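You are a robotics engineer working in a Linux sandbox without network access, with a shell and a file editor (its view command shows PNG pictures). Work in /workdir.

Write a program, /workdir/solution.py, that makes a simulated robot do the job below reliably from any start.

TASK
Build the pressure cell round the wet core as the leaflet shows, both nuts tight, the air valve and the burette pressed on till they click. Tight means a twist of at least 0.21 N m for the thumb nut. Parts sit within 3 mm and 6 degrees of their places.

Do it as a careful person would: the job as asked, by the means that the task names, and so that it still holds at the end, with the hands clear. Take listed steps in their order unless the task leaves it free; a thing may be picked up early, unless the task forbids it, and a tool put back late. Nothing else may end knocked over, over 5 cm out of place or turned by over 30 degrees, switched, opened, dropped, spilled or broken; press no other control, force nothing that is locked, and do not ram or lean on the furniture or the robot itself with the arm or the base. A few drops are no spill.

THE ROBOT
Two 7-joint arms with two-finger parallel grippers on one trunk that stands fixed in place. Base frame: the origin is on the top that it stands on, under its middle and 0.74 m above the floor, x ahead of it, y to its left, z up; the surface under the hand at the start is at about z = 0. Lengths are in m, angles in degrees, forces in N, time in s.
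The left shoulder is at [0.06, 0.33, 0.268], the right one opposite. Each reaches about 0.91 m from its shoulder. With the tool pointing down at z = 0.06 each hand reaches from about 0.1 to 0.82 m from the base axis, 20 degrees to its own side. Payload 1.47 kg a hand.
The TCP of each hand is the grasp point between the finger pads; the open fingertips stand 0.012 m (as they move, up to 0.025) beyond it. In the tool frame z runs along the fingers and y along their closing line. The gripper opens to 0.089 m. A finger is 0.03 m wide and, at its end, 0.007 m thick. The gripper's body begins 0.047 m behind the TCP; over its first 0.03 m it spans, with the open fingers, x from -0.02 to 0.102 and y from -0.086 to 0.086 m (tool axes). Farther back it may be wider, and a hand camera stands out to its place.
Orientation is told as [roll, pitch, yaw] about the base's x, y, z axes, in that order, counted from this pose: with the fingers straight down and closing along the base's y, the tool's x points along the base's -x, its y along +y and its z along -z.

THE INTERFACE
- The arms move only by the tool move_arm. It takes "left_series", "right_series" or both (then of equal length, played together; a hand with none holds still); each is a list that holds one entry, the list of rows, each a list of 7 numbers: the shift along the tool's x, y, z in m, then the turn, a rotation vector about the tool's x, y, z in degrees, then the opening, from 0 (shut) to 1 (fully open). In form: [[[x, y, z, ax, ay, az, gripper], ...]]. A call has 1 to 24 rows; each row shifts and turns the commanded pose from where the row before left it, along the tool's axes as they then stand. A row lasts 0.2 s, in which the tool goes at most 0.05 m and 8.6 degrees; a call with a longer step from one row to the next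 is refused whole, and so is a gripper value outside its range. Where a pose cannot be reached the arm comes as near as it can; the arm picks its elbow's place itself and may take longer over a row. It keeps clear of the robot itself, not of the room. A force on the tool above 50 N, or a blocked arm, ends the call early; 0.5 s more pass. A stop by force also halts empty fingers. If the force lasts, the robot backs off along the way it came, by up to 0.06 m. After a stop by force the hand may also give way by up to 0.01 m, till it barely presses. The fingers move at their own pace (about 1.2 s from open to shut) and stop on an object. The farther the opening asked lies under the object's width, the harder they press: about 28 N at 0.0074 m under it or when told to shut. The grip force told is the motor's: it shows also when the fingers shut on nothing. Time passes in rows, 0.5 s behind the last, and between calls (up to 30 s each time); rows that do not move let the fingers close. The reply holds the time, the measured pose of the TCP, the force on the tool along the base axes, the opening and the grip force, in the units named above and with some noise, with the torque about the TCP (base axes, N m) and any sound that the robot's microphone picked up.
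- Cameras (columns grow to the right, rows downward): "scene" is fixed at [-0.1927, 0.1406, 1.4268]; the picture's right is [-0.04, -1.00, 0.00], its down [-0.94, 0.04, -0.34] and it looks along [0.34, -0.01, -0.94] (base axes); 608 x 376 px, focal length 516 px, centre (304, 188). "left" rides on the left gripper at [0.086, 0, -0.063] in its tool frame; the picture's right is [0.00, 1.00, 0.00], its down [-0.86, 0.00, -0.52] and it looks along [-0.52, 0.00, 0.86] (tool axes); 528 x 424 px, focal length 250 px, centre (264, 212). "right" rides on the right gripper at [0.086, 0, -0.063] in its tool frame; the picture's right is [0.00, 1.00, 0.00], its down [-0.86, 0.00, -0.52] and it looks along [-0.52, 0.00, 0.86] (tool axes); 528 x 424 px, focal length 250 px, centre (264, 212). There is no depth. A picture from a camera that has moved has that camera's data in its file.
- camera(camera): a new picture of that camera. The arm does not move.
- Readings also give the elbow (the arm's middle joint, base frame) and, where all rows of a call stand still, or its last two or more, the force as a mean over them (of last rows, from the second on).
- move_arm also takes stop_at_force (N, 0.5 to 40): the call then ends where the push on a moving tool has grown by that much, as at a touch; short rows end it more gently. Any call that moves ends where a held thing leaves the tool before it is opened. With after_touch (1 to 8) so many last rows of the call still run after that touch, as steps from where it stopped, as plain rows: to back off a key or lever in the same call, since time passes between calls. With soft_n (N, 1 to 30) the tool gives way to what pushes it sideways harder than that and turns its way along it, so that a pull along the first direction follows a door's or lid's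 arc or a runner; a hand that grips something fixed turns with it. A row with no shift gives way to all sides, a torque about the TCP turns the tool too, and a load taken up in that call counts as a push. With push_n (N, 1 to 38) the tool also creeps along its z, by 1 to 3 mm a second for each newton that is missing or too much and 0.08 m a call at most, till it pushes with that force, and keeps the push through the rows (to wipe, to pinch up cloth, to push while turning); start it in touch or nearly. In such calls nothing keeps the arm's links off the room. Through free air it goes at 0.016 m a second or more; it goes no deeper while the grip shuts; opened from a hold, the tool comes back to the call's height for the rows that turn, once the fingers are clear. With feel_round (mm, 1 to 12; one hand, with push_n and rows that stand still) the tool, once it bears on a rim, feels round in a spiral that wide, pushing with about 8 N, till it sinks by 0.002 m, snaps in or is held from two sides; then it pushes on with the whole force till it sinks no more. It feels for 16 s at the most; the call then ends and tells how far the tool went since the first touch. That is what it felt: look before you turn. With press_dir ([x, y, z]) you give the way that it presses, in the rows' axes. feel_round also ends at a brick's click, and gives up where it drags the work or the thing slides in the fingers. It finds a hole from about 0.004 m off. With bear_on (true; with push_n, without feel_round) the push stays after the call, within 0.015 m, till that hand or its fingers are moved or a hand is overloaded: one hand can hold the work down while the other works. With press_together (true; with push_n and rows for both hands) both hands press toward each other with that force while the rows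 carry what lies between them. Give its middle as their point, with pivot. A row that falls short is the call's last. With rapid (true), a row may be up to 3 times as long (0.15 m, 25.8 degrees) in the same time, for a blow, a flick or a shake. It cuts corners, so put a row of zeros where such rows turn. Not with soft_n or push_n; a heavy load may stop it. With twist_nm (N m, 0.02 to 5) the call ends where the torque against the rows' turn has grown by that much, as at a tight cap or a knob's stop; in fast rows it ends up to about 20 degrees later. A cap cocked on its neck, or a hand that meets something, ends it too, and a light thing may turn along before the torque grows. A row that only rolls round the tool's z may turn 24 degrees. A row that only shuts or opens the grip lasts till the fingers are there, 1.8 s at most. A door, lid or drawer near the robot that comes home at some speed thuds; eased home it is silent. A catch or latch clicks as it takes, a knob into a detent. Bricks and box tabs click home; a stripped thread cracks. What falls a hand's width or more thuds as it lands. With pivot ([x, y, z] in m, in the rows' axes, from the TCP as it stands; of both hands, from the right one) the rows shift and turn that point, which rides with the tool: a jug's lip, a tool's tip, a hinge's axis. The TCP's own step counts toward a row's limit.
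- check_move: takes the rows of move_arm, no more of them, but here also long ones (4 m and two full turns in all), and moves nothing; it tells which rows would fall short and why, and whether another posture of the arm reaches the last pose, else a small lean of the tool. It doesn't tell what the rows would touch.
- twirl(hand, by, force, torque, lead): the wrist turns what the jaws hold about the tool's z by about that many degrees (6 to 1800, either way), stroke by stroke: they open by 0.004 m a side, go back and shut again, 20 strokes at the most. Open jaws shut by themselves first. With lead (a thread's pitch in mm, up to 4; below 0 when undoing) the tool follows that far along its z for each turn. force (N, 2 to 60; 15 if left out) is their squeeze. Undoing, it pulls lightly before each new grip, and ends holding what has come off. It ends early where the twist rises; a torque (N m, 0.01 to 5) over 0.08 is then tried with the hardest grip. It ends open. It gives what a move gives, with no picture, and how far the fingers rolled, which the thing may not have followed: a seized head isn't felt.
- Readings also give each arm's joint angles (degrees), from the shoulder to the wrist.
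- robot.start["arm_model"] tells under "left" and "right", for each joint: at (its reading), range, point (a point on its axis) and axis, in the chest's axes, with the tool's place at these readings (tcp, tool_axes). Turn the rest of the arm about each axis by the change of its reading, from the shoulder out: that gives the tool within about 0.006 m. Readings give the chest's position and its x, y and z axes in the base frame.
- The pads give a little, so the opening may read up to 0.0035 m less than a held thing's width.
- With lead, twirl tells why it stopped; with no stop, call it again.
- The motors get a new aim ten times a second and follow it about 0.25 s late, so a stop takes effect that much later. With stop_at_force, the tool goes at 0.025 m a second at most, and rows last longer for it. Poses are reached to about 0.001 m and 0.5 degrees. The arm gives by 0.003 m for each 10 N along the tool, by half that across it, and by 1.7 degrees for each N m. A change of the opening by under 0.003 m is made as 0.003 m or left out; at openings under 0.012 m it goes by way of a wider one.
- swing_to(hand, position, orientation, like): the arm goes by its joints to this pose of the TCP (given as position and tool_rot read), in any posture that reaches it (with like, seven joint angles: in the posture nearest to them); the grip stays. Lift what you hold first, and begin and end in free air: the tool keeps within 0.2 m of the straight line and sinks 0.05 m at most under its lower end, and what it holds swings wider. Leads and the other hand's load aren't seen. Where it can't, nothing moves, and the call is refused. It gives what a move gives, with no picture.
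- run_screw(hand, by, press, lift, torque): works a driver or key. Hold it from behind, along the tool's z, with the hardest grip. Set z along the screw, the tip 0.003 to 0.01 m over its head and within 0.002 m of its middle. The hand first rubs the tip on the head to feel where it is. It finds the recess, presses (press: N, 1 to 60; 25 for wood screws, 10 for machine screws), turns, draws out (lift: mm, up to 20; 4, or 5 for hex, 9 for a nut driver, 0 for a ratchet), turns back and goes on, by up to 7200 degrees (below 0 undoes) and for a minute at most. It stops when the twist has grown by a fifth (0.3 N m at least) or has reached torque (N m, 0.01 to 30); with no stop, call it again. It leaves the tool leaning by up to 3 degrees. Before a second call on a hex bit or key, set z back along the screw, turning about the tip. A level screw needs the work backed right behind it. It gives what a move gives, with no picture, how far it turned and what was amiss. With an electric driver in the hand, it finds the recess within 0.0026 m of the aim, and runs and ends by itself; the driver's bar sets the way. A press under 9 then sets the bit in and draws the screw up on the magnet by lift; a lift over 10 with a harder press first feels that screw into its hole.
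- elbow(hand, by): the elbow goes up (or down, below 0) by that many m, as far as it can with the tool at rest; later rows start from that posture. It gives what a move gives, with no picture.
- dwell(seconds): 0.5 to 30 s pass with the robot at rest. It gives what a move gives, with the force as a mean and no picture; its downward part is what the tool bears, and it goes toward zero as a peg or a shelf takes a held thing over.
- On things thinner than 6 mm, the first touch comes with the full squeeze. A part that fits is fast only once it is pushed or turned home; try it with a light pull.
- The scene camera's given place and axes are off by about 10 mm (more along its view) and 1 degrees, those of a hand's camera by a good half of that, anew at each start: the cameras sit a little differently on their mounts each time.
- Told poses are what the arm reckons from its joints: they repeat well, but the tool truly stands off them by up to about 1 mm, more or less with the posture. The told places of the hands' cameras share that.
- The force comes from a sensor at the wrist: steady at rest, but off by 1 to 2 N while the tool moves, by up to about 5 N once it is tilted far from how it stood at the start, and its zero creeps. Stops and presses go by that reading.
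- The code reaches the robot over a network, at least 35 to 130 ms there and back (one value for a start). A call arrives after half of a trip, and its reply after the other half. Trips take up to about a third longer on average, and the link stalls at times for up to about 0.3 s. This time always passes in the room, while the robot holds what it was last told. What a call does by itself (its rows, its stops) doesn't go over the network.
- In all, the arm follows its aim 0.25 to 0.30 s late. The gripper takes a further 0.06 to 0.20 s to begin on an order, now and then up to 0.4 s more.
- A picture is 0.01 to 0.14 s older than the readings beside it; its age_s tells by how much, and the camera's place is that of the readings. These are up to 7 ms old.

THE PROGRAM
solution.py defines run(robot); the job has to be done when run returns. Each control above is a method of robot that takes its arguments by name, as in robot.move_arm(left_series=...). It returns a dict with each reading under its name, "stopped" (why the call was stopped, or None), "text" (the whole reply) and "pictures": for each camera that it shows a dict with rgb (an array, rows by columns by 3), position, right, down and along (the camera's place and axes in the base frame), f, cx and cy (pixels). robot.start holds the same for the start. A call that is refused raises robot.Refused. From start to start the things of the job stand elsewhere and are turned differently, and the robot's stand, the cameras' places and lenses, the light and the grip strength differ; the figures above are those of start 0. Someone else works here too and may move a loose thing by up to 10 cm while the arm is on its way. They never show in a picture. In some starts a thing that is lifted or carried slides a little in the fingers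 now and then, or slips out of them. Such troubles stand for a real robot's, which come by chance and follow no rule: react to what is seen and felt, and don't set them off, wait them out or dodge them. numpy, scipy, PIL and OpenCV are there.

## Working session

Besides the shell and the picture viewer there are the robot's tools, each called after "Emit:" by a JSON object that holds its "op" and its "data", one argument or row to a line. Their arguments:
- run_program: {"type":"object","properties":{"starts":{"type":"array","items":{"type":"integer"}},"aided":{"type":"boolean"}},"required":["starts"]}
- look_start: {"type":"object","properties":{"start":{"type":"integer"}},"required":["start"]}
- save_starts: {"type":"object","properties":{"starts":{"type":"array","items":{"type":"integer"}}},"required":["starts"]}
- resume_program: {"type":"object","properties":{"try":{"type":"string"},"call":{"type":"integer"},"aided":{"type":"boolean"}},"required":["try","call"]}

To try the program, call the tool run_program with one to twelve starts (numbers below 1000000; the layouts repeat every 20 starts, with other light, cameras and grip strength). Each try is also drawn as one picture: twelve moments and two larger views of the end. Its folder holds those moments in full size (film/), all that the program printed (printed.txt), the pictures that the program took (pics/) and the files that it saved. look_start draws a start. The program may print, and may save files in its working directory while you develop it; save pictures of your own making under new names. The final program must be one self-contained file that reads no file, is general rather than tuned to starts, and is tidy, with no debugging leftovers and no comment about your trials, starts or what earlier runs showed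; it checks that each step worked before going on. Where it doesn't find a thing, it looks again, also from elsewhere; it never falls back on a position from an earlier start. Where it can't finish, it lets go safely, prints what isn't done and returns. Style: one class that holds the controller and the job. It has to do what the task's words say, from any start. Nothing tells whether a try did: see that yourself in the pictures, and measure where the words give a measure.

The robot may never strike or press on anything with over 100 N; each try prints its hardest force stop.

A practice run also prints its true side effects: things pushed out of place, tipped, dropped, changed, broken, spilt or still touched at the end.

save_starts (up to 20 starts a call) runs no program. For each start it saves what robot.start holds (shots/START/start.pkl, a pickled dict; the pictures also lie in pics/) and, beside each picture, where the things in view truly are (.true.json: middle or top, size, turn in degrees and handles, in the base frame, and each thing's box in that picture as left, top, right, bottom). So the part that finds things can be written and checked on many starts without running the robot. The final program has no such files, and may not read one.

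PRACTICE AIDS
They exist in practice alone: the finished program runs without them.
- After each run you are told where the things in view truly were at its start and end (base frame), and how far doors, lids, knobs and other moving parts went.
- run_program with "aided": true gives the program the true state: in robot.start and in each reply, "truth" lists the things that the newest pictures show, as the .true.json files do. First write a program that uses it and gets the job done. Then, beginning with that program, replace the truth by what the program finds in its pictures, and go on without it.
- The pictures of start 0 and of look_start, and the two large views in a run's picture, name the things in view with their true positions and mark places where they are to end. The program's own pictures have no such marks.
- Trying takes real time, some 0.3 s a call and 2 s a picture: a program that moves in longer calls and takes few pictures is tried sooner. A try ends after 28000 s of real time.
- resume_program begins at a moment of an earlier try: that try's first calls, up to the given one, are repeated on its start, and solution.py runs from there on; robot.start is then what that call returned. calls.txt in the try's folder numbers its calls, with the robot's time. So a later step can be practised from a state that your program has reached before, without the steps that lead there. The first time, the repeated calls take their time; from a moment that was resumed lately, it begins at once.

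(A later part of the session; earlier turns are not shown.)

```bash
cd /workdir/src; cat c_move.py e_plan.py
```

```text
    # -------------------------------------------------------------- motion

    @staticmethod
    def other(hand):
        return HANDS[hand == "left"]

    def read(self, hand, name):
        return np.array(self.reply[f"{hand}_{name}"], float)

    def tool(self, hand):
        roll, pitch, yaw = self.read(hand, "tool_rot")
        return pose(*self.read(hand, "position"), yaw, pitch, roll) @ DOWN

    def joints(self, hand):
        return self.read(hand, "joint angles")

    def rows_to(self, hand, goal, step, start=None):
        arm = self.arms[hand]
        change = inverse(arm.aim if start is None else start) @ goal
        turn = Rotation.from_matrix(change[:3, :3]).as_rotvec()
        count = int(np.ceil(max(length(change[:3, 3]) / step, np.degrees(length(turn)) / 8, 1)))
        shifts = Rotation.from_rotvec(-np.outer(np.arange(count) / count, turn)).apply(change[:3, 3] / count)
        return [[*shift, *np.degrees(turn / count), arm.opening / FULL_OPENING] for shift in shifts]

    def play(self, hand, rows, **options):
        """Runs rows and returns why they were stopped, or None."""
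        for at in range(0, len(rows), 24):
            series = [np.array(rows[at:at + 24], float).tolist()]
            self.reply = self.robot.move_arm(**{hand + "_series": series}, **options)
            self.clicked |= any(word in str(self.reply.get("heard")) for word in ("snap", "click"))
            if self.reply["stopped"]:
                break
        return self.reply["stopped"]

    def move(self, hand, goal, step=0.04, force=None, rest=0):
        """Takes the tool straight to a pose; True if it got there, False if it was stopped."""
        arm = self.arms[hand]
        rows = self.rows_to(hand, goal, step) + [[0] * 6 + [arm.opening / FULL_OPENING]] * rest
        stopped = self.play(hand, rows, **({"stop_at_force": force} if force else {}))
        reached, way = self.tool(hand), goal[:3, 3] - arm.aim[:3, 3]
        if stopped and "row's line" in self.reply["text"] and length(way) > 1e-4:
            goal = pose(*way * ((reached - goal)[:3, 3] @ way) / (way @ way)) @ goal
        elif stopped:
            goal = reached
        astray = length((reached - goal)[:3, 3]) > 0.005 or abs(reached - goal).max() > 0.04
        arm.aim = reached if astray else goal
        return not (stopped or astray)

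    def settle(self, hand, goal):
        """Takes the tool to a pose and works off what it falls short; returns how far its aim is off."""
        offset = np.zeros(3)
        for _ in range(3):
            self.move(hand, pose(*offset) @ goal, rest=1)
            error = (goal - self.tool(hand))[:3, 3]
            if not 0.0002 < length(error[:2]) < 0.003:
                break
            offset += 0.8 * error
        return pose(*(self.arms[hand].aim - self.tool(hand))[:3, 3])

    def rise(self, hand, hold):
        self.move(hand, self.above(self.arms[hand].aim, hold))

    def grip(self, hand, opening):
        """Sets the fingers and returns the opening that they come to."""
        arm = self.arms[hand]
        arm.opening = float(np.clip(opening, 0, FULL_OPENING))
        if self.play(hand, [[0] * 6 + [arm.opening / FULL_OPENING]]):
            arm.aim = self.tool(hand)
        return self.width(hand)

    def width(self, hand):
        return float(self.read(hand, "gripper_width"))

    def swing(self, hand, joints, goal=None):
        goal = self.forward(hand, joints[None])[0][0] if goal is None else goal
        angles = Rotation.from_matrix((goal @ DOWN)[:3, :3]).as_euler("xyz", degrees=True)
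        try:
            self.reply = self.robot.swing_to(hand=hand, position=goal[:3, 3].tolist(), orientation=angles.tolist(),
                                             like=joints.tolist())
        except self.robot.Refused:
            return False
        arrived = not self.reply["stopped"] and length((self.tool(hand) - goal)[:3, 3]) < 0.005
        self.arms[hand].aim = goal if arrived else self.tool(hand)
        return arrived

    def vias(self, hand, ends):
        """Postures by which the arm might get from one posture to another."""
        tools = self.forward(hand, ends)[0]
        raised = self.postures(hand, [pose(z=z) @ tool for z in (0.08, 0.17) for tool in tools], np.tile(ends, (2, 1)))
        folded = [[bearing, shoulder, 0, elbow, 0, 180 - shoulder - elbow, roll]
                  for bearing in np.linspace(*ends[:, 0], 3) for roll in np.linspace(*ends[:, 6], 3)
                  for shoulder, elbow in ((-35, 120), (-10, 95), (5, 70))]
        scatter = np.random.default_rng(0).uniform([-15, -45, -40, -20, -70], [15, 10, 10, 20, 70], (120, 5))
        strewn = np.linspace(*ends, len(scatter))
        strewn[:, [0, 1, 3, 5, 6]] += scatter
        strewn[:, 5] -= scatter[:, 1] + scatter[:, 2]
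        vias, (low, high) = np.vstack([raised, folded, strewn]), np.transpose(self.arms[hand].model["range"])
        return vias[((vias > low + 4) & (vias < high - 4)).all(1)]

    def routes(self, hand, end):
        """Yields lists of postures that lead to the end through free air, the short ones first."""
        arm, start = self.arms[hand], self.joints(hand)
        load, known = arm.load and (arm.load.grasp, arm.load.shape), {}

        def gaps(joints):
            return self.clearance(hand, joints, self.width(hand), load, floor=self.floor)

        def free(i, j, margin):
            """Whether a swing keeps this margin, or nearly what the nearer of its ends has."""
            if (i, j) not in known:
                known[i, j] = gaps(np.linspace(nodes[i], nodes[j], int(abs(nodes[j] - nodes[i]).max() / 5) + 3))
            return known[i, j].min() > min(margin, known[i, j][[0, -1]].min() - 0.003)

        nodes = np.array([start, end])
        if free(0, 1, 0.025):
            yield [end]
        nodes = np.vstack([nodes, self.vias(hand, nodes)])
        nodes = nodes[(gaps(nodes) > 0.015) | (np.arange(len(nodes)) < 2)]
        for margin in (0.025, 0.008):
            costs = length(nodes[:, None] - nodes) + 60
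            for _ in range(300):
                onward, path = dijkstra(costs, indices=1, return_predecessors=True)[1], [0]
                if onward[0] < 0:
                    break
                while path[-1] != 1:
                    path.append(onward[path[-1]])
                legs = sorted(zip(path, path[1:]), key=lambda leg: leg not in known)
                blocked = next((leg for leg in legs if not free(*leg, margin)), None)
                if blocked is None:
                    yield list(nodes[path[1:]])
                i, j = blocked or legs[0]
                costs[i, j] = costs[j, i] = np.inf

    def swing_along(self, hand, joints, goal=None):
        """Swings the arm to a posture through free air; False where no way is found or the arm is stopped."""
        for route in islice(self.routes(hand, joints), 3):
            before, vias = self.joints(hand), []
            for start, end in zip([before] + route, route):
                vias += list(np.linspace(start, end, int(abs(end - start)[0] / 70) + 2)[1:])
            if all(self.swing(hand, via) for via in vias[:-1]) and self.swing(hand, joints, goal):
                return True
            if abs(self.joints(hand) - before).max() > 1:
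                break
        return False

    def park(self, hand):
        """Draws an arm back over its own foot."""
        arm = self.arms[hand]
        if not arm.parked:
            rests = np.array([[bearing, *REST[1:6], roll] for bearing in range(-45, 46, 15)
                              for roll in (self.joints(hand)[6], -130, 0, 130)])
            merits = np.minimum(self.clearance(hand, rests, arm.opening, planning=True), 0.08)
            merits -= 2e-4 * abs(rests[:, 0]) + 3e-5 * abs(rests[:, 6] - self.joints(hand)[6])
            arm.parked = any(self.swing_along(hand, rests[best]) for best in np.argsort(-merits)[:3])
        return arm.parked

    def travel(self, hand, joints, goal):
        """Parks the other arm and swings this one to a tool pose, in the given posture."""
        if not self.park(self.other(hand)) and not self.arms[hand].load and self.park(hand):
            self.park(self.other(hand))
        self.arms[hand].parked = False
        return self.swing_along(hand, joints, goal)

    def look_at(self, hand, target, distance, bearing, slant):
        """Takes a picture of a point from about this side; None where no such place is free."""
        goals = [pose(*target, bearing + turn, -lean) @ DOWN @ pose(z=-distance - back, yaw=90)
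                 @ inverse(self.arms[hand].mount)
                 for turn in (0, 20, -20, 45, -45, 80, -80, 130, -130, 180)
                 for back in (0, 0.06) for lean in (slant, 25, 40)]
        joints = self.postures(hand, goals)
        gaps = self.clearance(hand, joints, self.arms[hand].opening, planning=True, floor=self.floor)
        for best in np.flatnonzero(gaps > 0.03)[:12:4]:
            if self.travel(hand, joints[best], goals[best]):
                return self.look(hand)
        return None

    # ------------------------------------------------------------ planning

    @staticmethod
    def stance(frame):
        """1 for a part that stands upright, 0 for one that lies and -1 for one that is upside down."""
        return round(frame[2, 2])

    def styles(self, part):
        """Ways to take a part, with what each costs."""
        hold, stance = part.kind.hold, self.stance(part.pose)
        hold = hold._replace(final=not part.askew)
        deep = hold._replace(low=0.002)
        if stance == 0:
            ways = [(deep, 0, 0)]
            if part.kind is VALVE:
                ways += [(deep._replace(pinch=0.013, final=False), 0, 0.1), (VALVE_BY_ENDS, 90, 0.3),
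                         (VALVE_BY_ENDS._replace(low=0.0085), 90, 0.5)]
            return {Style(each, yaw + turn, tilt): cost + abs(tilt - 38) / 200
                    for each, yaw, cost in ways for turn in (0, 180) for tilt in range(-50, 51, 5)}
        hold = hold if stance == 1 else deep
        leaning = deep._replace(final=False) if part.kind in SHALLOW else hold
        ways = [(hold, 0, 0)] + [(hold, 0, aside) for aside in (0.009, -0.009) if not hold.wall]
        ways += [(leaning, tilt, 0) for tilt in (15, -15, 30, -30, 45, -45) if not hold.wall or abs(tilt) < 45]
        return {Style(each, yaw, tilt, aside): abs(tilt) / 40 + 70 * abs(aside)
                for yaw in YAWS for each, tilt, aside in ways}

    def grasp_pose(self, part, style):
        """The tool pose that takes a part in this style."""
        (hold, yaw, tilt, aside), stance = style, self.stance(part.pose)
        depth = {1: hold.pinch, 0: part.shape[0].half[0], -1: height(part.shape) - hold.pinch}[stance] - hold.low
        cos, sin = np.cos(np.radians(tilt)), abs(np.sin(np.radians(tilt)))
        aside += 0 if hold.wall else np.sign(tilt) * np.clip(0.015 - depth / (cos + sin), 0, 0.011)
        along = self.fingertip(hold.width) - (depth - (0.015 - abs(aside)) * sin) / cos
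        bearing = heading(part.pose[:, 2])
        lean = np.degrees(np.arccos(np.clip(part.pose[2, 2], -1, 1))) - 90 * (1 - stance)
        level = pose(*(part.pose @ pose(z=hold.pinch))[:3, 3], bearing, lean) @ pose(yaw=-bearing * abs(stance))
        return level @ pose(yaw=yaw, pitch=tilt) @ DOWN @ pose(aside, -hold.wall, -along)

    @staticmethod
    def above(tool, hold):
        """The pose over a tool pose from which the arm may swing with a part."""
        return pose(z=max(0.195 + hold.low - tool[2, 3], 0.08)) @ tool

    def rate(self, hand, tools, part, hold, opening):
        """For tool poses at the work: a merit up to 2, or -inf where they won't do, and the posture above."""
        alive, gaps, strain = np.arange(len(tools)), np.full(len(tools), 0.025), np.zeros(len(tools))
        stages = [[pose(z=z) @ tool for tool in tools] for z in (0.001, 0.025, 0.06)]
        postures, seeds = np.zeros((len(tools), 7)), None
        for goals in np.array(stages + [[self.above(tool, hold) for tool in tools]]):
            joints = postures[alive] = self.postures(hand, goals[alive], seeds)
            gaps[alive] = np.minimum(gaps[alive], self.clearance(hand, joints, opening, None, [part], planning=True))
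            beyond = np.c_[55 - joints[:, 3], joints[:, 3] - 160, abs(joints[:, 6]) - 150, 20 - abs(joints[:, 5])]
            strain[alive] = np.fmax(strain[alive], np.maximum(beyond, 0).sum(1))
            alive = np.flatnonzero(gaps > 0.001)
            seeds = postures[alive]
        effort = abs(np.nan_to_num(postures) - self.joints(hand)).max(1) / 2000
        return np.where(gaps > 0.001, 1 + gaps / 0.025 - strain / 100 - effort, -np.inf), postures

    def placings(self, hand, part, hold, grasp, goals):
        """(merit, goal, posture above it) for the goals at which a hand can set a part down, the best first."""
        tools = goals @ inverse(grasp)
        usable = (tools[:, 2, 2] < -0.4) & (hold.final | (goals[:, 2, 3] < 0.029))
        if not usable.any():
            return []
        merits, postures = self.rate(hand, tools[usable], part, hold, hold.wide - 0.005)
        return sorted((row for row in zip(merits, goals[usable], postures) if row[0] > 0), key=first, reverse=True)

    def destinations(self, part, seat):
        """Yields sets of poses for a part: at its seat, and then at clear spots where it is easier to take."""
        yield np.array([seat @ pose(yaw=yaw) for yaw in ((0, 180) if part.kind is HEAD else YAWS)])
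        inside = CELL * cv2.distanceTransform(np.pad(self.table, 1).astype(np.uint8), cv2.DIST_L2, 3)[1:-1, 1:-1]
        merit = np.minimum(np.minimum(self.distance(GROUND, self.bodies([part])), inside - 0.05), 0.08)
        merit -= 0.15 * length(GROUND - self.base[:3, 3])
        for arm in self.arms.values():
            merit -= np.maximum(0.28 - length(GROUND - arm.shoulder * [1, 1, 0]), 0)
        spots = []
        for _ in range(3):
            spots.append(GROUND.reshape(-1, 3)[merit.argmax()])
            merit[length(GROUND - spots[-1]) < 0.1] = -np.inf
        yield np.array([pose(*spot, yaw) for spot in spots for yaw in YAWS])
        if self.stance(part.pose) < 1:
            yield np.array([pose(*spot, yaw) @ self.laid(part.kind) for spot in spots for yaw in YAWS])

    def plan(self, part, seat, shunned):
        """The hand and style to take a part with, so that it can be set down too, and the posture over it; or None."""
        costs, options = self.styles(part), []
        for hand, hold in product(HANDS, {style.hold for style in costs}):
            styles = [style for style in costs if style.hold == hold and (hand, style) not in shunned]
            tools = [self.grasp_pose(part, style) for style in styles]
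            if styles:
                merits, postures = self.rate(hand, tools, part, hold, hold.wide)
                options += [(merit - costs[style] - 0.1 * self.arms[hand].parked, hand, style, tool, posture)
                            for merit, style, tool, posture in zip(merits, styles, tools, postures) if merit > -np.inf]
        options.sort(key=first, reverse=True)
        round_about = self.stance(part.pose) and part.kind is not HEAD
        for goals in self.destinations(part, seat):
            best, known = (-np.inf,), {}
            for merit, hand, style, tool, posture in options:
                key = hand, style._replace(yaw=0) if round_about else style
                if merit + 1.9 > best[0] and key not in known:
                    known[key] = self.placings(hand, part, style.hold, inverse(tool) @ part.pose, goals)
                    if known[key]:
                        best = max(best, (merit + known[key][0][0], hand, style, posture), key=first)
            if best[0] > -np.inf:
                return best[1:]
        return None
```

```bash
cd /workdir/src; cat f_see.py g_find.py
```

```text
    # ------------------------------------------------------------ pictures

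    def table_hue(self, name, hues):
        """The hue in which a camera shows the table: the commonest green in its pictures so far."""
        self.greens[name] += np.histogram2d(*hues.T, GREENS)[0]
        choices = np.stack(np.meshgrid(*(edges[1:] - 0.005 for edges in GREENS), indexing="ij"), -1)
        merits = cv2.GaussianBlur(self.greens[name], (0, 0), 1.5) * np.exp(-8 * choices.sum(-1))
        usual = choices.reshape(-1, 2)[merits.argmax()]
        for _ in range(2):
            near = hues[length(hues - usual) < 0.04]
            usual = np.median(near, 0) if len(near) > 5000 else usual
        return usual

    def paints(self, name, rgb):
        """The paints that each pixel of a camera's picture may show."""
        logs = np.log(cv2.GaussianBlur(rgb.astype(np.float32), (0, 0), 0.7) + 6)
        light, hue = logs[..., 1], logs[..., ::2] - logs[..., 1:2]
        hue -= self.table_hue(name, hue[light > 3.7])
        level, size = light, light.shape[::-1]
        for _ in range(2):
            weight = ((length(hue) < 0.06) & (abs(light - level) < 0.15)).astype(np.float32)
            small = cv2.resize(np.dstack([weight * light, weight]), None, fx=1 / 8, fy=1 / 8,
                               interpolation=cv2.INTER_AREA)
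            sums = cv2.GaussianBlur(small, (0, 0), 2.5) + 0.02 * cv2.GaussianBlur(small, (0, 0), 12)
            sums += 1e-4 * small.mean((0, 1)) + 1e-9
            level = cv2.resize(sums[..., 0] / sums[..., 1], size)
        tones = np.dstack([light - level, hue])
        result = np.where((length(hue) < 0.065) & (abs(tones[..., 0]) < 0.45), TABLE, ANY)
        for paint, ranges in TONES.items():
            result += paint * ((cv2.inRange(tones, *np.transpose(ranges)) > 0) & (result != TABLE))
        return result.astype(np.uint16)

    def make_view(self, name, picture):
        rgb = np.asarray(picture["rgb"], np.uint8)
        view = SimpleNamespace(name=name, rgb=rgb, frame=self.camera_pose(picture), f=picture["f"], fingers=[],
                               centre=np.array([picture["cx"], picture["cy"]]) - 0.5, paints=self.paints(name, rgb))
        if name in HANDS:
            view.frame = self.tool(name)
            view.fingers = [(view.frame, self.finger_shape(min(self.width(name), FULL_OPENING)))]
        balls = [self.arm_balls(hand, self.joints(hand)[None], FULL_OPENING) for hand in HANDS]
        view.balls = np.vstack([np.c_[middles[0], radii][:ARM_BALLS - 4 if hand == name else None]
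                                for hand, (middles, radii) in zip(HANDS, balls)])
        return view

    def look(self, hand):
        self.views.append(self.make_view(hand, self.robot.camera(camera=hand)["pictures"][hand]))
        return self.views[-1]

    def camera(self, view):
        return view.frame @ self.arms[view.name].mount if view.name in HANDS else view.frame

    def project(self, view, points):
        """Pixel places and depths of points."""
        camera = self.camera(view)
        local = (points - camera[:3, 3]) @ camera[:3, :3]
        depth = np.maximum(local[..., 2], 1e-3)
        return view.f * local[..., :2] / depth[..., None] + view.centre, depth

    @staticmethod
    def outline(shape, eye, pitch):
        """Points at this pitch, and their tangents, on the edges and flanks of a shape as an eye sees it."""
        points, tangents = [], []

        def line(a, b):
            count = int(length(b - a) / pitch)
            points.append(a + np.outer((np.arange(count) + 0.5) / max(count, 1), b - a))
            tangents.append(np.tile(b - a, (count, 1)))

        for middle, half, bore, _ in shape:
            if bore is None:
                for axis, signs in product(range(3), product((-1, 1), repeat=2)):
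                    line(*(middle + half * np.insert(signs, axis, end) for end in (-1, 1)))
                continue
            for radius, z in product((half[0], bore), {round(-half[2], 3), round(half[2], 3)}):
                angles = np.linspace(0, 2 * np.pi, int(2 * np.pi * radius / pitch), endpoint=False)
                ring = np.c_[np.cos(angles), np.sin(angles), 0 * angles]
                points.append(middle + radius * ring + [0, 0, np.sign(z) * half[2]])
                tangents.append(np.cross([0, 0, 1], ring))
            away = (eye - middle)[:2]
            for side in (-1, 1) if length(away) > half[0] else ():
                angle = np.radians(heading(away)) + side * np.arccos(half[0] / length(away))
                line(*(middle + half * [np.cos(angle), np.sin(angle), end] for end in (-1, 1)))
        tangents = np.vstack(tangents)
        return np.vstack(points), tangents / length(tangents)[:, None]

    def edges(self, view, frame, shape, others, reach):
        """Looks for a body's edges within so many pixels of where they should show.

        Returns how far off they are, how sure that is, the points on the body,
        and by how many pixels they go across the edge for each metre that they move.
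        """
        camera = self.camera(view)
        eye, local_eye = camera[:3, 3], (inverse(frame) @ camera)[:3, 3]
        points, tangents = self.outline(shape, local_eye, 3 * max(length(local_eye), 0.08) / view.f)
        rays = carry(frame, points) - eye
        pixels, depths = self.project(view, eye + rays)
        shown = ((pixels > reach + 3) & (pixels < 2 * view.centre - reach - 3)).all(1)
        shown &= self.trace(eye, rays, [(frame, shape)], -0.0003)[0] >= 1
        shown &= self.trace(eye, rays, others, -0.0003)[0] >= 1
        shown &= self.trace(eye, rays, view.fingers, 0.0015)[0] >= 1
        if not shown.any():
            return np.zeros(0), np.zeros(0), np.zeros((0, 3)), np.zeros((0, 3))
        rays, pixels = rays[shown], pixels[shown]
        across = np.cross(rays, tangents[shown] @ frame[:3, :3].T) + 1e-12
        across /= length(across @ camera[:3, :2])[:, None]
        normals = across @ camera[:3, :2]

        steps = np.arange(-reach - 1, reach + 1.01, 0.5)
        profile = 0
        for aside in (-1, 0, 1):
            places = (pixels + aside * normals[:, ::-1] * [1, -1])[:, None] + steps[:, None] * normals[:, None]
            profile += cv2.remap(view.rgb, places.astype(np.float32), None, cv2.INTER_LINEAR).astype(float) / 3
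        profile = np.sqrt(profile + 10)
        steps, contrast = steps[2:-2], length(profile[:, 4:] - profile[:, :-4])
        peaks = np.pad(contrast[:, 1:-1] >= np.maximum(contrast[:, :-2], contrast[:, 2:]), ((0, 0), (1, 1)))
        best = np.clip((peaks * contrast * np.exp(-2 * (steps / reach) ** 2)).argmax(1), 1, len(steps) - 2)
        before, top, after = (contrast[np.arange(len(best)), best + i] for i in (-1, 0, 1))
        offsets = steps[best] + 0.25 * (after - before) / np.maximum(2 * top - before - after, 1e-6)
        sure = peaks.any(1) * np.clip((top - 0.35) / 0.8, 0, 1)
        return np.clip(offsets, -reach, reach), sure, eye + rays, across * view.f / depths[shown, None]

    def fit(self, frame, shape, views, slack, reaches, others=(), pivot=None, calibrate=False):
        """Fits a body's edges to pictures; returns its pose and the share of its edges that are found.

        The slack tells how far it may shift (m) and turn (rad) about the axes of the pivot, which are
        the room's if none is given. With calibrate, the mounts of the hands' cameras are fitted along.
        """
        def slope(axes, points, pull):
            return np.c_[pull @ axes[:3, :3], np.cross(points - axes[:3, 3], pull) @ axes[:3, :3]]

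        pivot = pose(*frame[:3, 3]) if pivot is None else pivot
        slack = np.r_[slack, ([0.007] * 3 + [0.01] * 3) * 2 if calibrate else np.zeros(12)]
        total, share = np.zeros(18), 0.0
        for reach in reaches:
            rows = [np.zeros((0, 20))]
            for view in views:
                offsets, sure, *found = self.edges(view, frame, shape, others, reach)
                by_camera = [-slope(self.camera(view), *found) * (view.name == hand) for hand in HANDS]
                rows.append(np.c_[offsets, sure, np.hstack([slope(pivot, *found)] + by_camera) * slack])
            rows = np.vstack(rows)
            if len(rows) < 8:
                return frame, 0.0
            offsets, sure, slopes, step = rows[:, 0], rows[:, 1], rows[:, 2:], np.zeros(18)
            for _ in range(6):
                weights = 0.3 * sure / (1 + ((offsets - slopes @ step) / (0.25 * reach)) ** 2)
                step = np.linalg.solve(slopes.T * weights @ slopes + np.eye(18), slopes.T * weights @ offsets - total)
            share = np.mean((sure > 0.2) * (abs(offsets - slopes @ step) < 1))
            total += step
            body, *mounts = (nudge(part) for part in (step * slack).reshape(3, 6))
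            frame, pivot = pivot @ body @ inverse(pivot) @ frame, pivot @ body
            for hand, change in zip(HANDS, mounts):
                self.arms[hand].mount = self.arms[hand].mount @ change
        return frame, share

    # ------------------------------------------------------------- finding

    def uncovered(self, view, bodies, overlaid=False):
        """A picture's paints, with nought where the robot or one of these bodies shows.

        If the bodies may be overlaid, all but the leaflet count as table where they show their own paints.
        """
        cover = np.zeros(view.paints.shape, np.uint16)
        angles = np.arange(12) * np.pi / 6
        ring = np.c_[np.cos(angles), np.sin(angles), 0 * angles]
        rims = np.vstack([ring + [0, 0, 1], ring - [0, 0, 1]])
        corners = np.array(list(product((-1, 1), repeat=3)))
        globe = np.vstack([ring, 0.7 * rims, [0, 0, 1], [0, 0, -1]])
        clouds = [(ball[:3] + 1.1 * ball[3] * globe, ANY) for ball in view.balls]
        clouds += [(carry(frame, middle + (half + 0.0015) * (corners if bore is None else rims)), paint)
                   for frame, shape in bodies + view.fingers for middle, half, bore, paint in shape]
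        for cloud, paint in clouds:
            pixels, depths = self.project(view, cloud)
            pixels = np.round(pixels[depths > 0.005]).astype(np.int32)
            if len(pixels) > 2:
                cover |= cv2.fillConvexPoly(np.zeros_like(cover), cv2.convexHull(pixels), paint)
        if overlaid:
            return np.where(cover & view.paints, np.uint16(TABLE), view.paints) * (cover & (ANY | PAPER) == 0)
        return view.paints * (cover == 0)

    def sample(self, view, paints, points):
        pixels, depths = self.project(view, points)
        pixels[depths < 0.01] = -1
        return cv2.remap(paints, pixels.astype(np.float32), None, cv2.INTER_NEAREST)

    def spots(self, sights, shape, region, levels):
        """Yields points over a region where the paints of a shape gather, the likeliest first.

        With each come the pictures that show it best.
        """
        wanted, spread, merits = sum({solid.paint for solid in shape} - {ANY}), 0.7 * length(shape[0].half[:2]), []
        for level in levels:
            shown = np.array([self.sample(view, paints, GROUND + [0, 0, level]) for view, paints in sights])
            looks = (shown > 0).sum(0) + 0.5
            share, foreign = (region * (shown & wanted > 0).sum(0) / looks) ** 1.5, (shown > ANY).sum(0) / looks
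            near, far, clutter = (cv2.GaussianBlur(image, (0, 0), times * spread / CELL, borderType=cv2.BORDER_CONSTANT)
                                  for image, times in ((share, 1), (share, 2), (foreign, 3)))
            merits.append((near - far) * (1 - clutter) ** 4)
        merit = np.max(merits, 0)
        peaks = (merit == cv2.dilate(merit, np.ones((7, 7)))) & (merit > 0.001) & region
        points = GROUND + np.take(levels, np.argmax(merits, 0))[..., None] * [0, 0, 1]
        for point in points[peaks][np.argsort(-merit[peaks])]:
            ends = np.array([[[*point[:2], 0], [*point[:2], height(shape)]]])
            ranks = [length(self.camera(view)[:3, 3] - point) + (self.sample(view, paints, ends) == 0).sum()
                     for view, paints in sights]
            yield point, [sights[i] for i in np.argsort(ranks)[:5]]

    def match(self, sights, frame, shape, span, mounted=False):
        """Slides a body over the table by up to a span; returns its best score, from 0 to 1, and that pose.

        The score asks for the body's paints within its outline and, unless it is mounted, for the table round it.
        """
        steps = np.linspace(-span, span, 9)
        shifts = np.array(list(product(steps, steps, [0])))
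        corners = np.array([solid.middle + sign * solid.half for solid in shape for sign in (-1, 1)])
        middle = carry(frame, (corners.max(0) + corners.min(0))[None] / 2)[0]
        radius = 0.6 * length(np.ptp(corners, axis=0)) + 0.003
        lattice = np.array(list(product(np.linspace(-radius, radius, 40), repeat=2)))
        groups = [TABLE, *{solid.paint for solid in shape} - {ANY}]
        sums, areas = np.zeros((len(groups), 2, len(shifts))), np.zeros(len(groups))
        for view, paints in sights:
            eye = self.camera(view)[:3, 3]
            rays = middle - eye + lattice @ np.linalg.svd((middle - eye)[None])[2][1:]
            depths, wanted = self.trace(eye, rays, [(frame, shape)])
            points = eye + rays * np.where(wanted, depths, 1)[:, None]
            gap = cv2.distanceTransform((wanted == 0).reshape(40, 40).astype(np.uint8), cv2.DIST_L2, 3).ravel()
            gap = gap * radius / 20 - 1.5 * length(middle - eye) / view.f
            wanted[(gap > 0) & (gap < 0.003 + radius / 10)] = TABLE
            for i, paint in enumerate(groups):
                if (wanted == paint).any():
                    shown = self.sample(view, paints, points[wanted == paint] + shifts[:, None])
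                    sums[i] += (shown & paint > 0).mean(1), (shown > 0).mean(1)
                    areas[i] += shown.shape[1]
        powers = np.r_[not mounted, areas[1:] / max(areas[1:].sum(), 1)]
        scores = np.prod(((sums[:, 0] + 0.01) / (sums[:, 1] + 0.15)) ** powers[:, None], 0)
        return scores.max(), pose(*shifts[scores.argmax()]) @ frame

    def search(self, shape, rests, levels=(0.008,), askew=False):
        """The best score and pose for a shape in the present pictures.

        It lies on the table in one of its resting poses or, if askew, it may be anywhere about one of them.
        """
        known, span, best = self.bodies(), 0.003 + 0.35 * length(shape[0].half[:2]), (0.0, None)
        sights = [(view, self.uncovered(view, known, askew)) for view in self.views]
        region = self.table & (self.distance(GROUND, self.fixtures()) > 0.009)
        region &= askew | (self.distance(GROUND, known) > 0.002)
        free = np.array([0, 0, 0.03 * askew, askew, askew, len(rests) > 1])
        for point, near in islice(self.spots(sights, shape, region, levels) if sights else (), 3 if askew else 5):
            place = pose(*point * [1, 1, askew])
            found = max((self.match(near, place @ rest, shape, span) for rest in rests), key=first)
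            for turn in (15, 15, 10) * askew + (10, 6, 3):
                middle = carry(found[1], shape[0].middle[None])[0]
                steps = [np.zeros(6)] + [sign * step for step in np.diag(free)[free > 0] for sign in (-1, 1)]
                found = max((self.match(near, about(middle, nudge(step * np.radians(turn))) @ found[1], shape,
                                        span * turn / 20) for step in steps), key=first)
            frame, share = self.fit(found[1], shape, [view for view, _ in near],
                                    0.1 * free + [span / 2, span / 2, 0, 0, 0, 0], (5, 4, 3, 2), known)
            if self.distance(carry(frame, shape[0].middle[None]), self.fixtures())[0] > 0.007:
                best = max(best, (found[0] * share ** 0.5, frame), key=first)
        return best

    def map_table(self, views):
        """Notes where the table shows, and takes its far edges for walls."""
        seen = np.zeros(GROUND.shape[:2], np.uint8)
        for view in views:
            shown = self.sample(view, view.paints, GROUND) == TABLE
            seen |= cv2.morphologyEx(shown.astype(np.uint8), cv2.MORPH_OPEN, np.ones((5, 5)))
        _, labels, stats, _ = cv2.connectedComponentsWithStats(seen)
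        seen &= stats[labels, 4] * CELL ** 2 > 0.01
        if seen.any():
            self.table = cv2.fillConvexPoly(0 * seen, cv2.convexHull(cv2.findNonZero(seen)), 1) > 0
        free = [GROUND[seen > 0][:, :2]] + [view.balls[:, :2] + side * view.balls[:, 3:]
                                            for view in views for side in product((-0.7, 0.7), repeat=2)]
        corners = cv2.approxPolyDP(cv2.convexHull(np.vstack(free).astype(np.float32)), 0.005, True)[:, 0]
        sides = np.roll(corners, -1, 0) - corners
        normals = sides[:, ::-1] * [1, -1] / length(sides)[:, None]
        self.walls = [(normal, normal @ corner) for normal, corner in zip(normals, corners)
                      if -75 < heading(normal) < 115]

    def survey(self, places):
        """Looks at the table from high up; places that are shut off get a second chance as more is seen."""
        for _ in range(2):
            left = []
            for hand, x, y, bearing in places:
                if not self.look_at(hand, (x, y, 0), 0.47, bearing, 12):
                    left.append((hand, x, y, bearing))
                elif self.base is None:
                    self.map_table(self.views + [self.overview])
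            places = left

    def find_fixed(self, name, shape, rest, least):
        rests = [pose(yaw=yaw) @ rest for yaw in YAWS]
        for places in ((), WIDER_SURVEY):
            self.survey(places)
            score, frame = self.search(shape, rests)
            if score > least:
                return frame
        raise Unfinished(f"the {name} was not found")

    def circle_base(self, hand):
        """Takes pictures of the base from above, with the wrist rolled all round."""
        views, middle = [], self.base @ pose(0.03)
        for shift, z, rolls in ((0.05, 0.3, (90,)), (-0.05, 0.3, (-90,)), (0, 0.185, (-135, -45, 45, 135))):
            goals = [pose(shift, -shift, z) @ middle @ pose(yaw=yaw) @ DOWN for yaw in YAWS]
            joints = self.postures(hand, goals)
            free = np.flatnonzero(self.clearance(hand, joints, FULL_OPENING, planning=True, floor=self.floor) > 0.025)
            for roll in rolls if len(free) else ():
                best = free[abs(joints[free, 6] - roll).argmin()]
                if self.travel(hand, joints[best], goals[best]):
                    views.append(self.look(hand))
        return views

    def learn_room(self):
        """Finds the table, the leaflet and the base, and on the base how the hands' cameras sit."""
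        self.views = [self.make_view(hand, self.robot.start["pictures"][hand]) for hand in HANDS]
        self.map_table(self.views + [self.overview])
        self.survey(SURVEY)
        self.leaflet = self.find_fixed("leaflet", SHEET, pose(y=-0.08) @ SHEET_LEAN, 0.15)
        self.base = self.find_fixed("base", BASE, pose(-0.03), 0.25)
        self.map_table(self.views)
        self.floor, slack = 0.15, [0.01, 0.01, 0, 0, 0, 0.05]
        rounds = [self.circle_base(hand) for hand in sorted(HANDS, key=lambda hand: self.arms[hand].parked)]
        self.base, share = self.fit(self.base, BASE, self.views, slack, (14, 12, 10, 8, 6, 4, 3), calibrate=True)
        if share < 0.5:
            raise Unfinished("the base could not be measured")
        for views in rounds:
            if len(views) > 3:
                self.fit(self.base, BASE, views, [0.01, 0.01, 0, 0.002, 0.002, 0.05], (6, 4, 3, 3, 2, 2, 2),
                         calibrate=True)
        self.base = self.fit(self.base, BASE, sum(rounds, []), slack, (4, 3, 2))[0]
        self.leaflet = self.fit(self.leaflet, SHEET, self.views, slack, (8, 5, 3, 2))[0]
        self.map_table(self.views)

    @staticmethod
    def laid(kind):
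        """The pose of a part that lies on its side, with its painted middle over the origin."""
        middle = 0.014 if kind is VALVE else 0.01 if kind is BURETTE else height(kind.shape) / 2
        return pose(z=kind.shape[0].half[0], pitch=90) @ pose(z=-middle)

    def locate(self, part):
        """The best score and pose for a part in the present pictures, and whether that pose is askew."""
        kind, levels = part.kind, (0.008, 0.045) if part.kind is CORE else (0.008,)
        upright = [pose(yaw=yaw) for yaw in range(0, 180 if kind is HEAD else 1, 20)]
        lying = [pose(yaw=yaw) @ self.laid(kind) for yaw in range(0, 360, 20)]
        if not part.fallen:
            return *self.search(part.shape, lying if kind is VALVE else upright, levels), False
        flipped = [pose(z=height(kind.shape), roll=180)] * (kind is NUT)
        score, frame = self.search(part.shape, upright + flipped + lying * (kind not in (*SHALLOW, HEAD)), levels)
        leaning = [pose(yaw=yaw, pitch=pitch) @ rest @ pose(*-kind.shape[0].middle) for rest in upright[::3]
                   for pitch in ((15, 40) if kind in (*SHALLOW, HEAD) else (15, 45, 75)) for yaw in range(0, 360, 30)]
        other_score, other = self.search(part.shape, leaning, (0.012, 0.026, 0.04, 0.054), askew=True)
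        return (other_score, other, True) if other_score > 1.15 * score else (score, frame, False)

    def find_part(self, hand, part, visited):
        """Searches the pictures for a part; one that is doubtful or has fallen is looked at from three sides."""
        for turn in (180, 60, 300, None):
            score, frame, askew = self.locate(part)
            if score > (0.27 if part.fallen or part.kind is BURETTE else 0.38) and (turn is None or not part.fallen):
                part.pose, part.askew = frame, askew
                break
            place = frame[:3, 3] if score > (0.15 if part.last is None else 0.25) else part.last
            if turn is None or place is None:
                break
            if all(turn != other or length(place - there) > 0.04 for other, there in visited):
                visited.append((turn, place))
                any(self.look_at(each, place * [1, 1, 0], 0.3, heading(place - self.arms[hand].shoulder) + turn, 25)
                    for each in (hand, self.other(hand)))
        part.fallen |= part.pose is None and part.last is not None
        part.last = None

    def find_parts(self, hand, wanted):
        """Looks for missing parts near where they last showed, and for the wanted ones over the whole table."""
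        visited = []
        for place in (None, *SURVEY, *WIDER_SURVEY):
            self.survey([place] if place else [])
            for part in self.parts:
                if part.pose is None:
                    self.find_part(hand, part, visited)
            if all(part.pose is not None for part in wanted):
                break

    def lose(self, part, place, fallen=False):
        """Notes that a part is no longer where it was, so that the pictures taken so far don't count."""
        part.pose, part.last, part.fallen = None, place[:3, 3], part.fallen or fallen
        self.views = [] if fallen else self.views[-1:]

    def recheck(self, view):
        """Looks in a picture for loose parts that have left the table bare where they were."""
        for part in self.parts:
            if part.pose is None or part.seated or part.grasp is not None:
                continue
            others, marks = self.bodies([part]), carry(part.pose, self.balls(part.shape)[None, :, :3])
            if (self.sample(view, self.uncovered(view, others), marks) == TABLE).mean() > 0.7:
                if self.fit(part.pose, part.shape, [view], [0.003, 0.003, 0.001, 0, 0, 0], (7, 4, 3), others)[1] < 0.2:
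                    self.lose(part, part.pose)

    def measure(self, part, views, reaches, gripped=False):
        """Measures a part at rest anew; returns the share of its edges that are found in the last picture.

        A part that has just been gripped can only have shifted along the fingers' closing line.
        """
        spin = 0.09 * (part.kind is HEAD or not self.stance(part.pose))
        slack = np.array([0.003, 0.003, 0.002, 0.05, 0.05, 0.05] if part.askew else [0.003, 0.003, 0, 0, 0, spin])
        slack[1] *= 0.05 if gripped and not part.askew else 1
        pivot = pose(*(part.pose @ pose(z=part.hold.pinch))[:3, 3], heading(views[-1].frame[:, 1]))
        others = self.bodies([part])
        part.pose = self.fit(part.pose, part.shape, views, slack, reaches, others, pivot)[0]
        return self.fit(part.pose, part.shape, views[-1:], slack / 10, reaches[-1:], others, pivot)[1]
```

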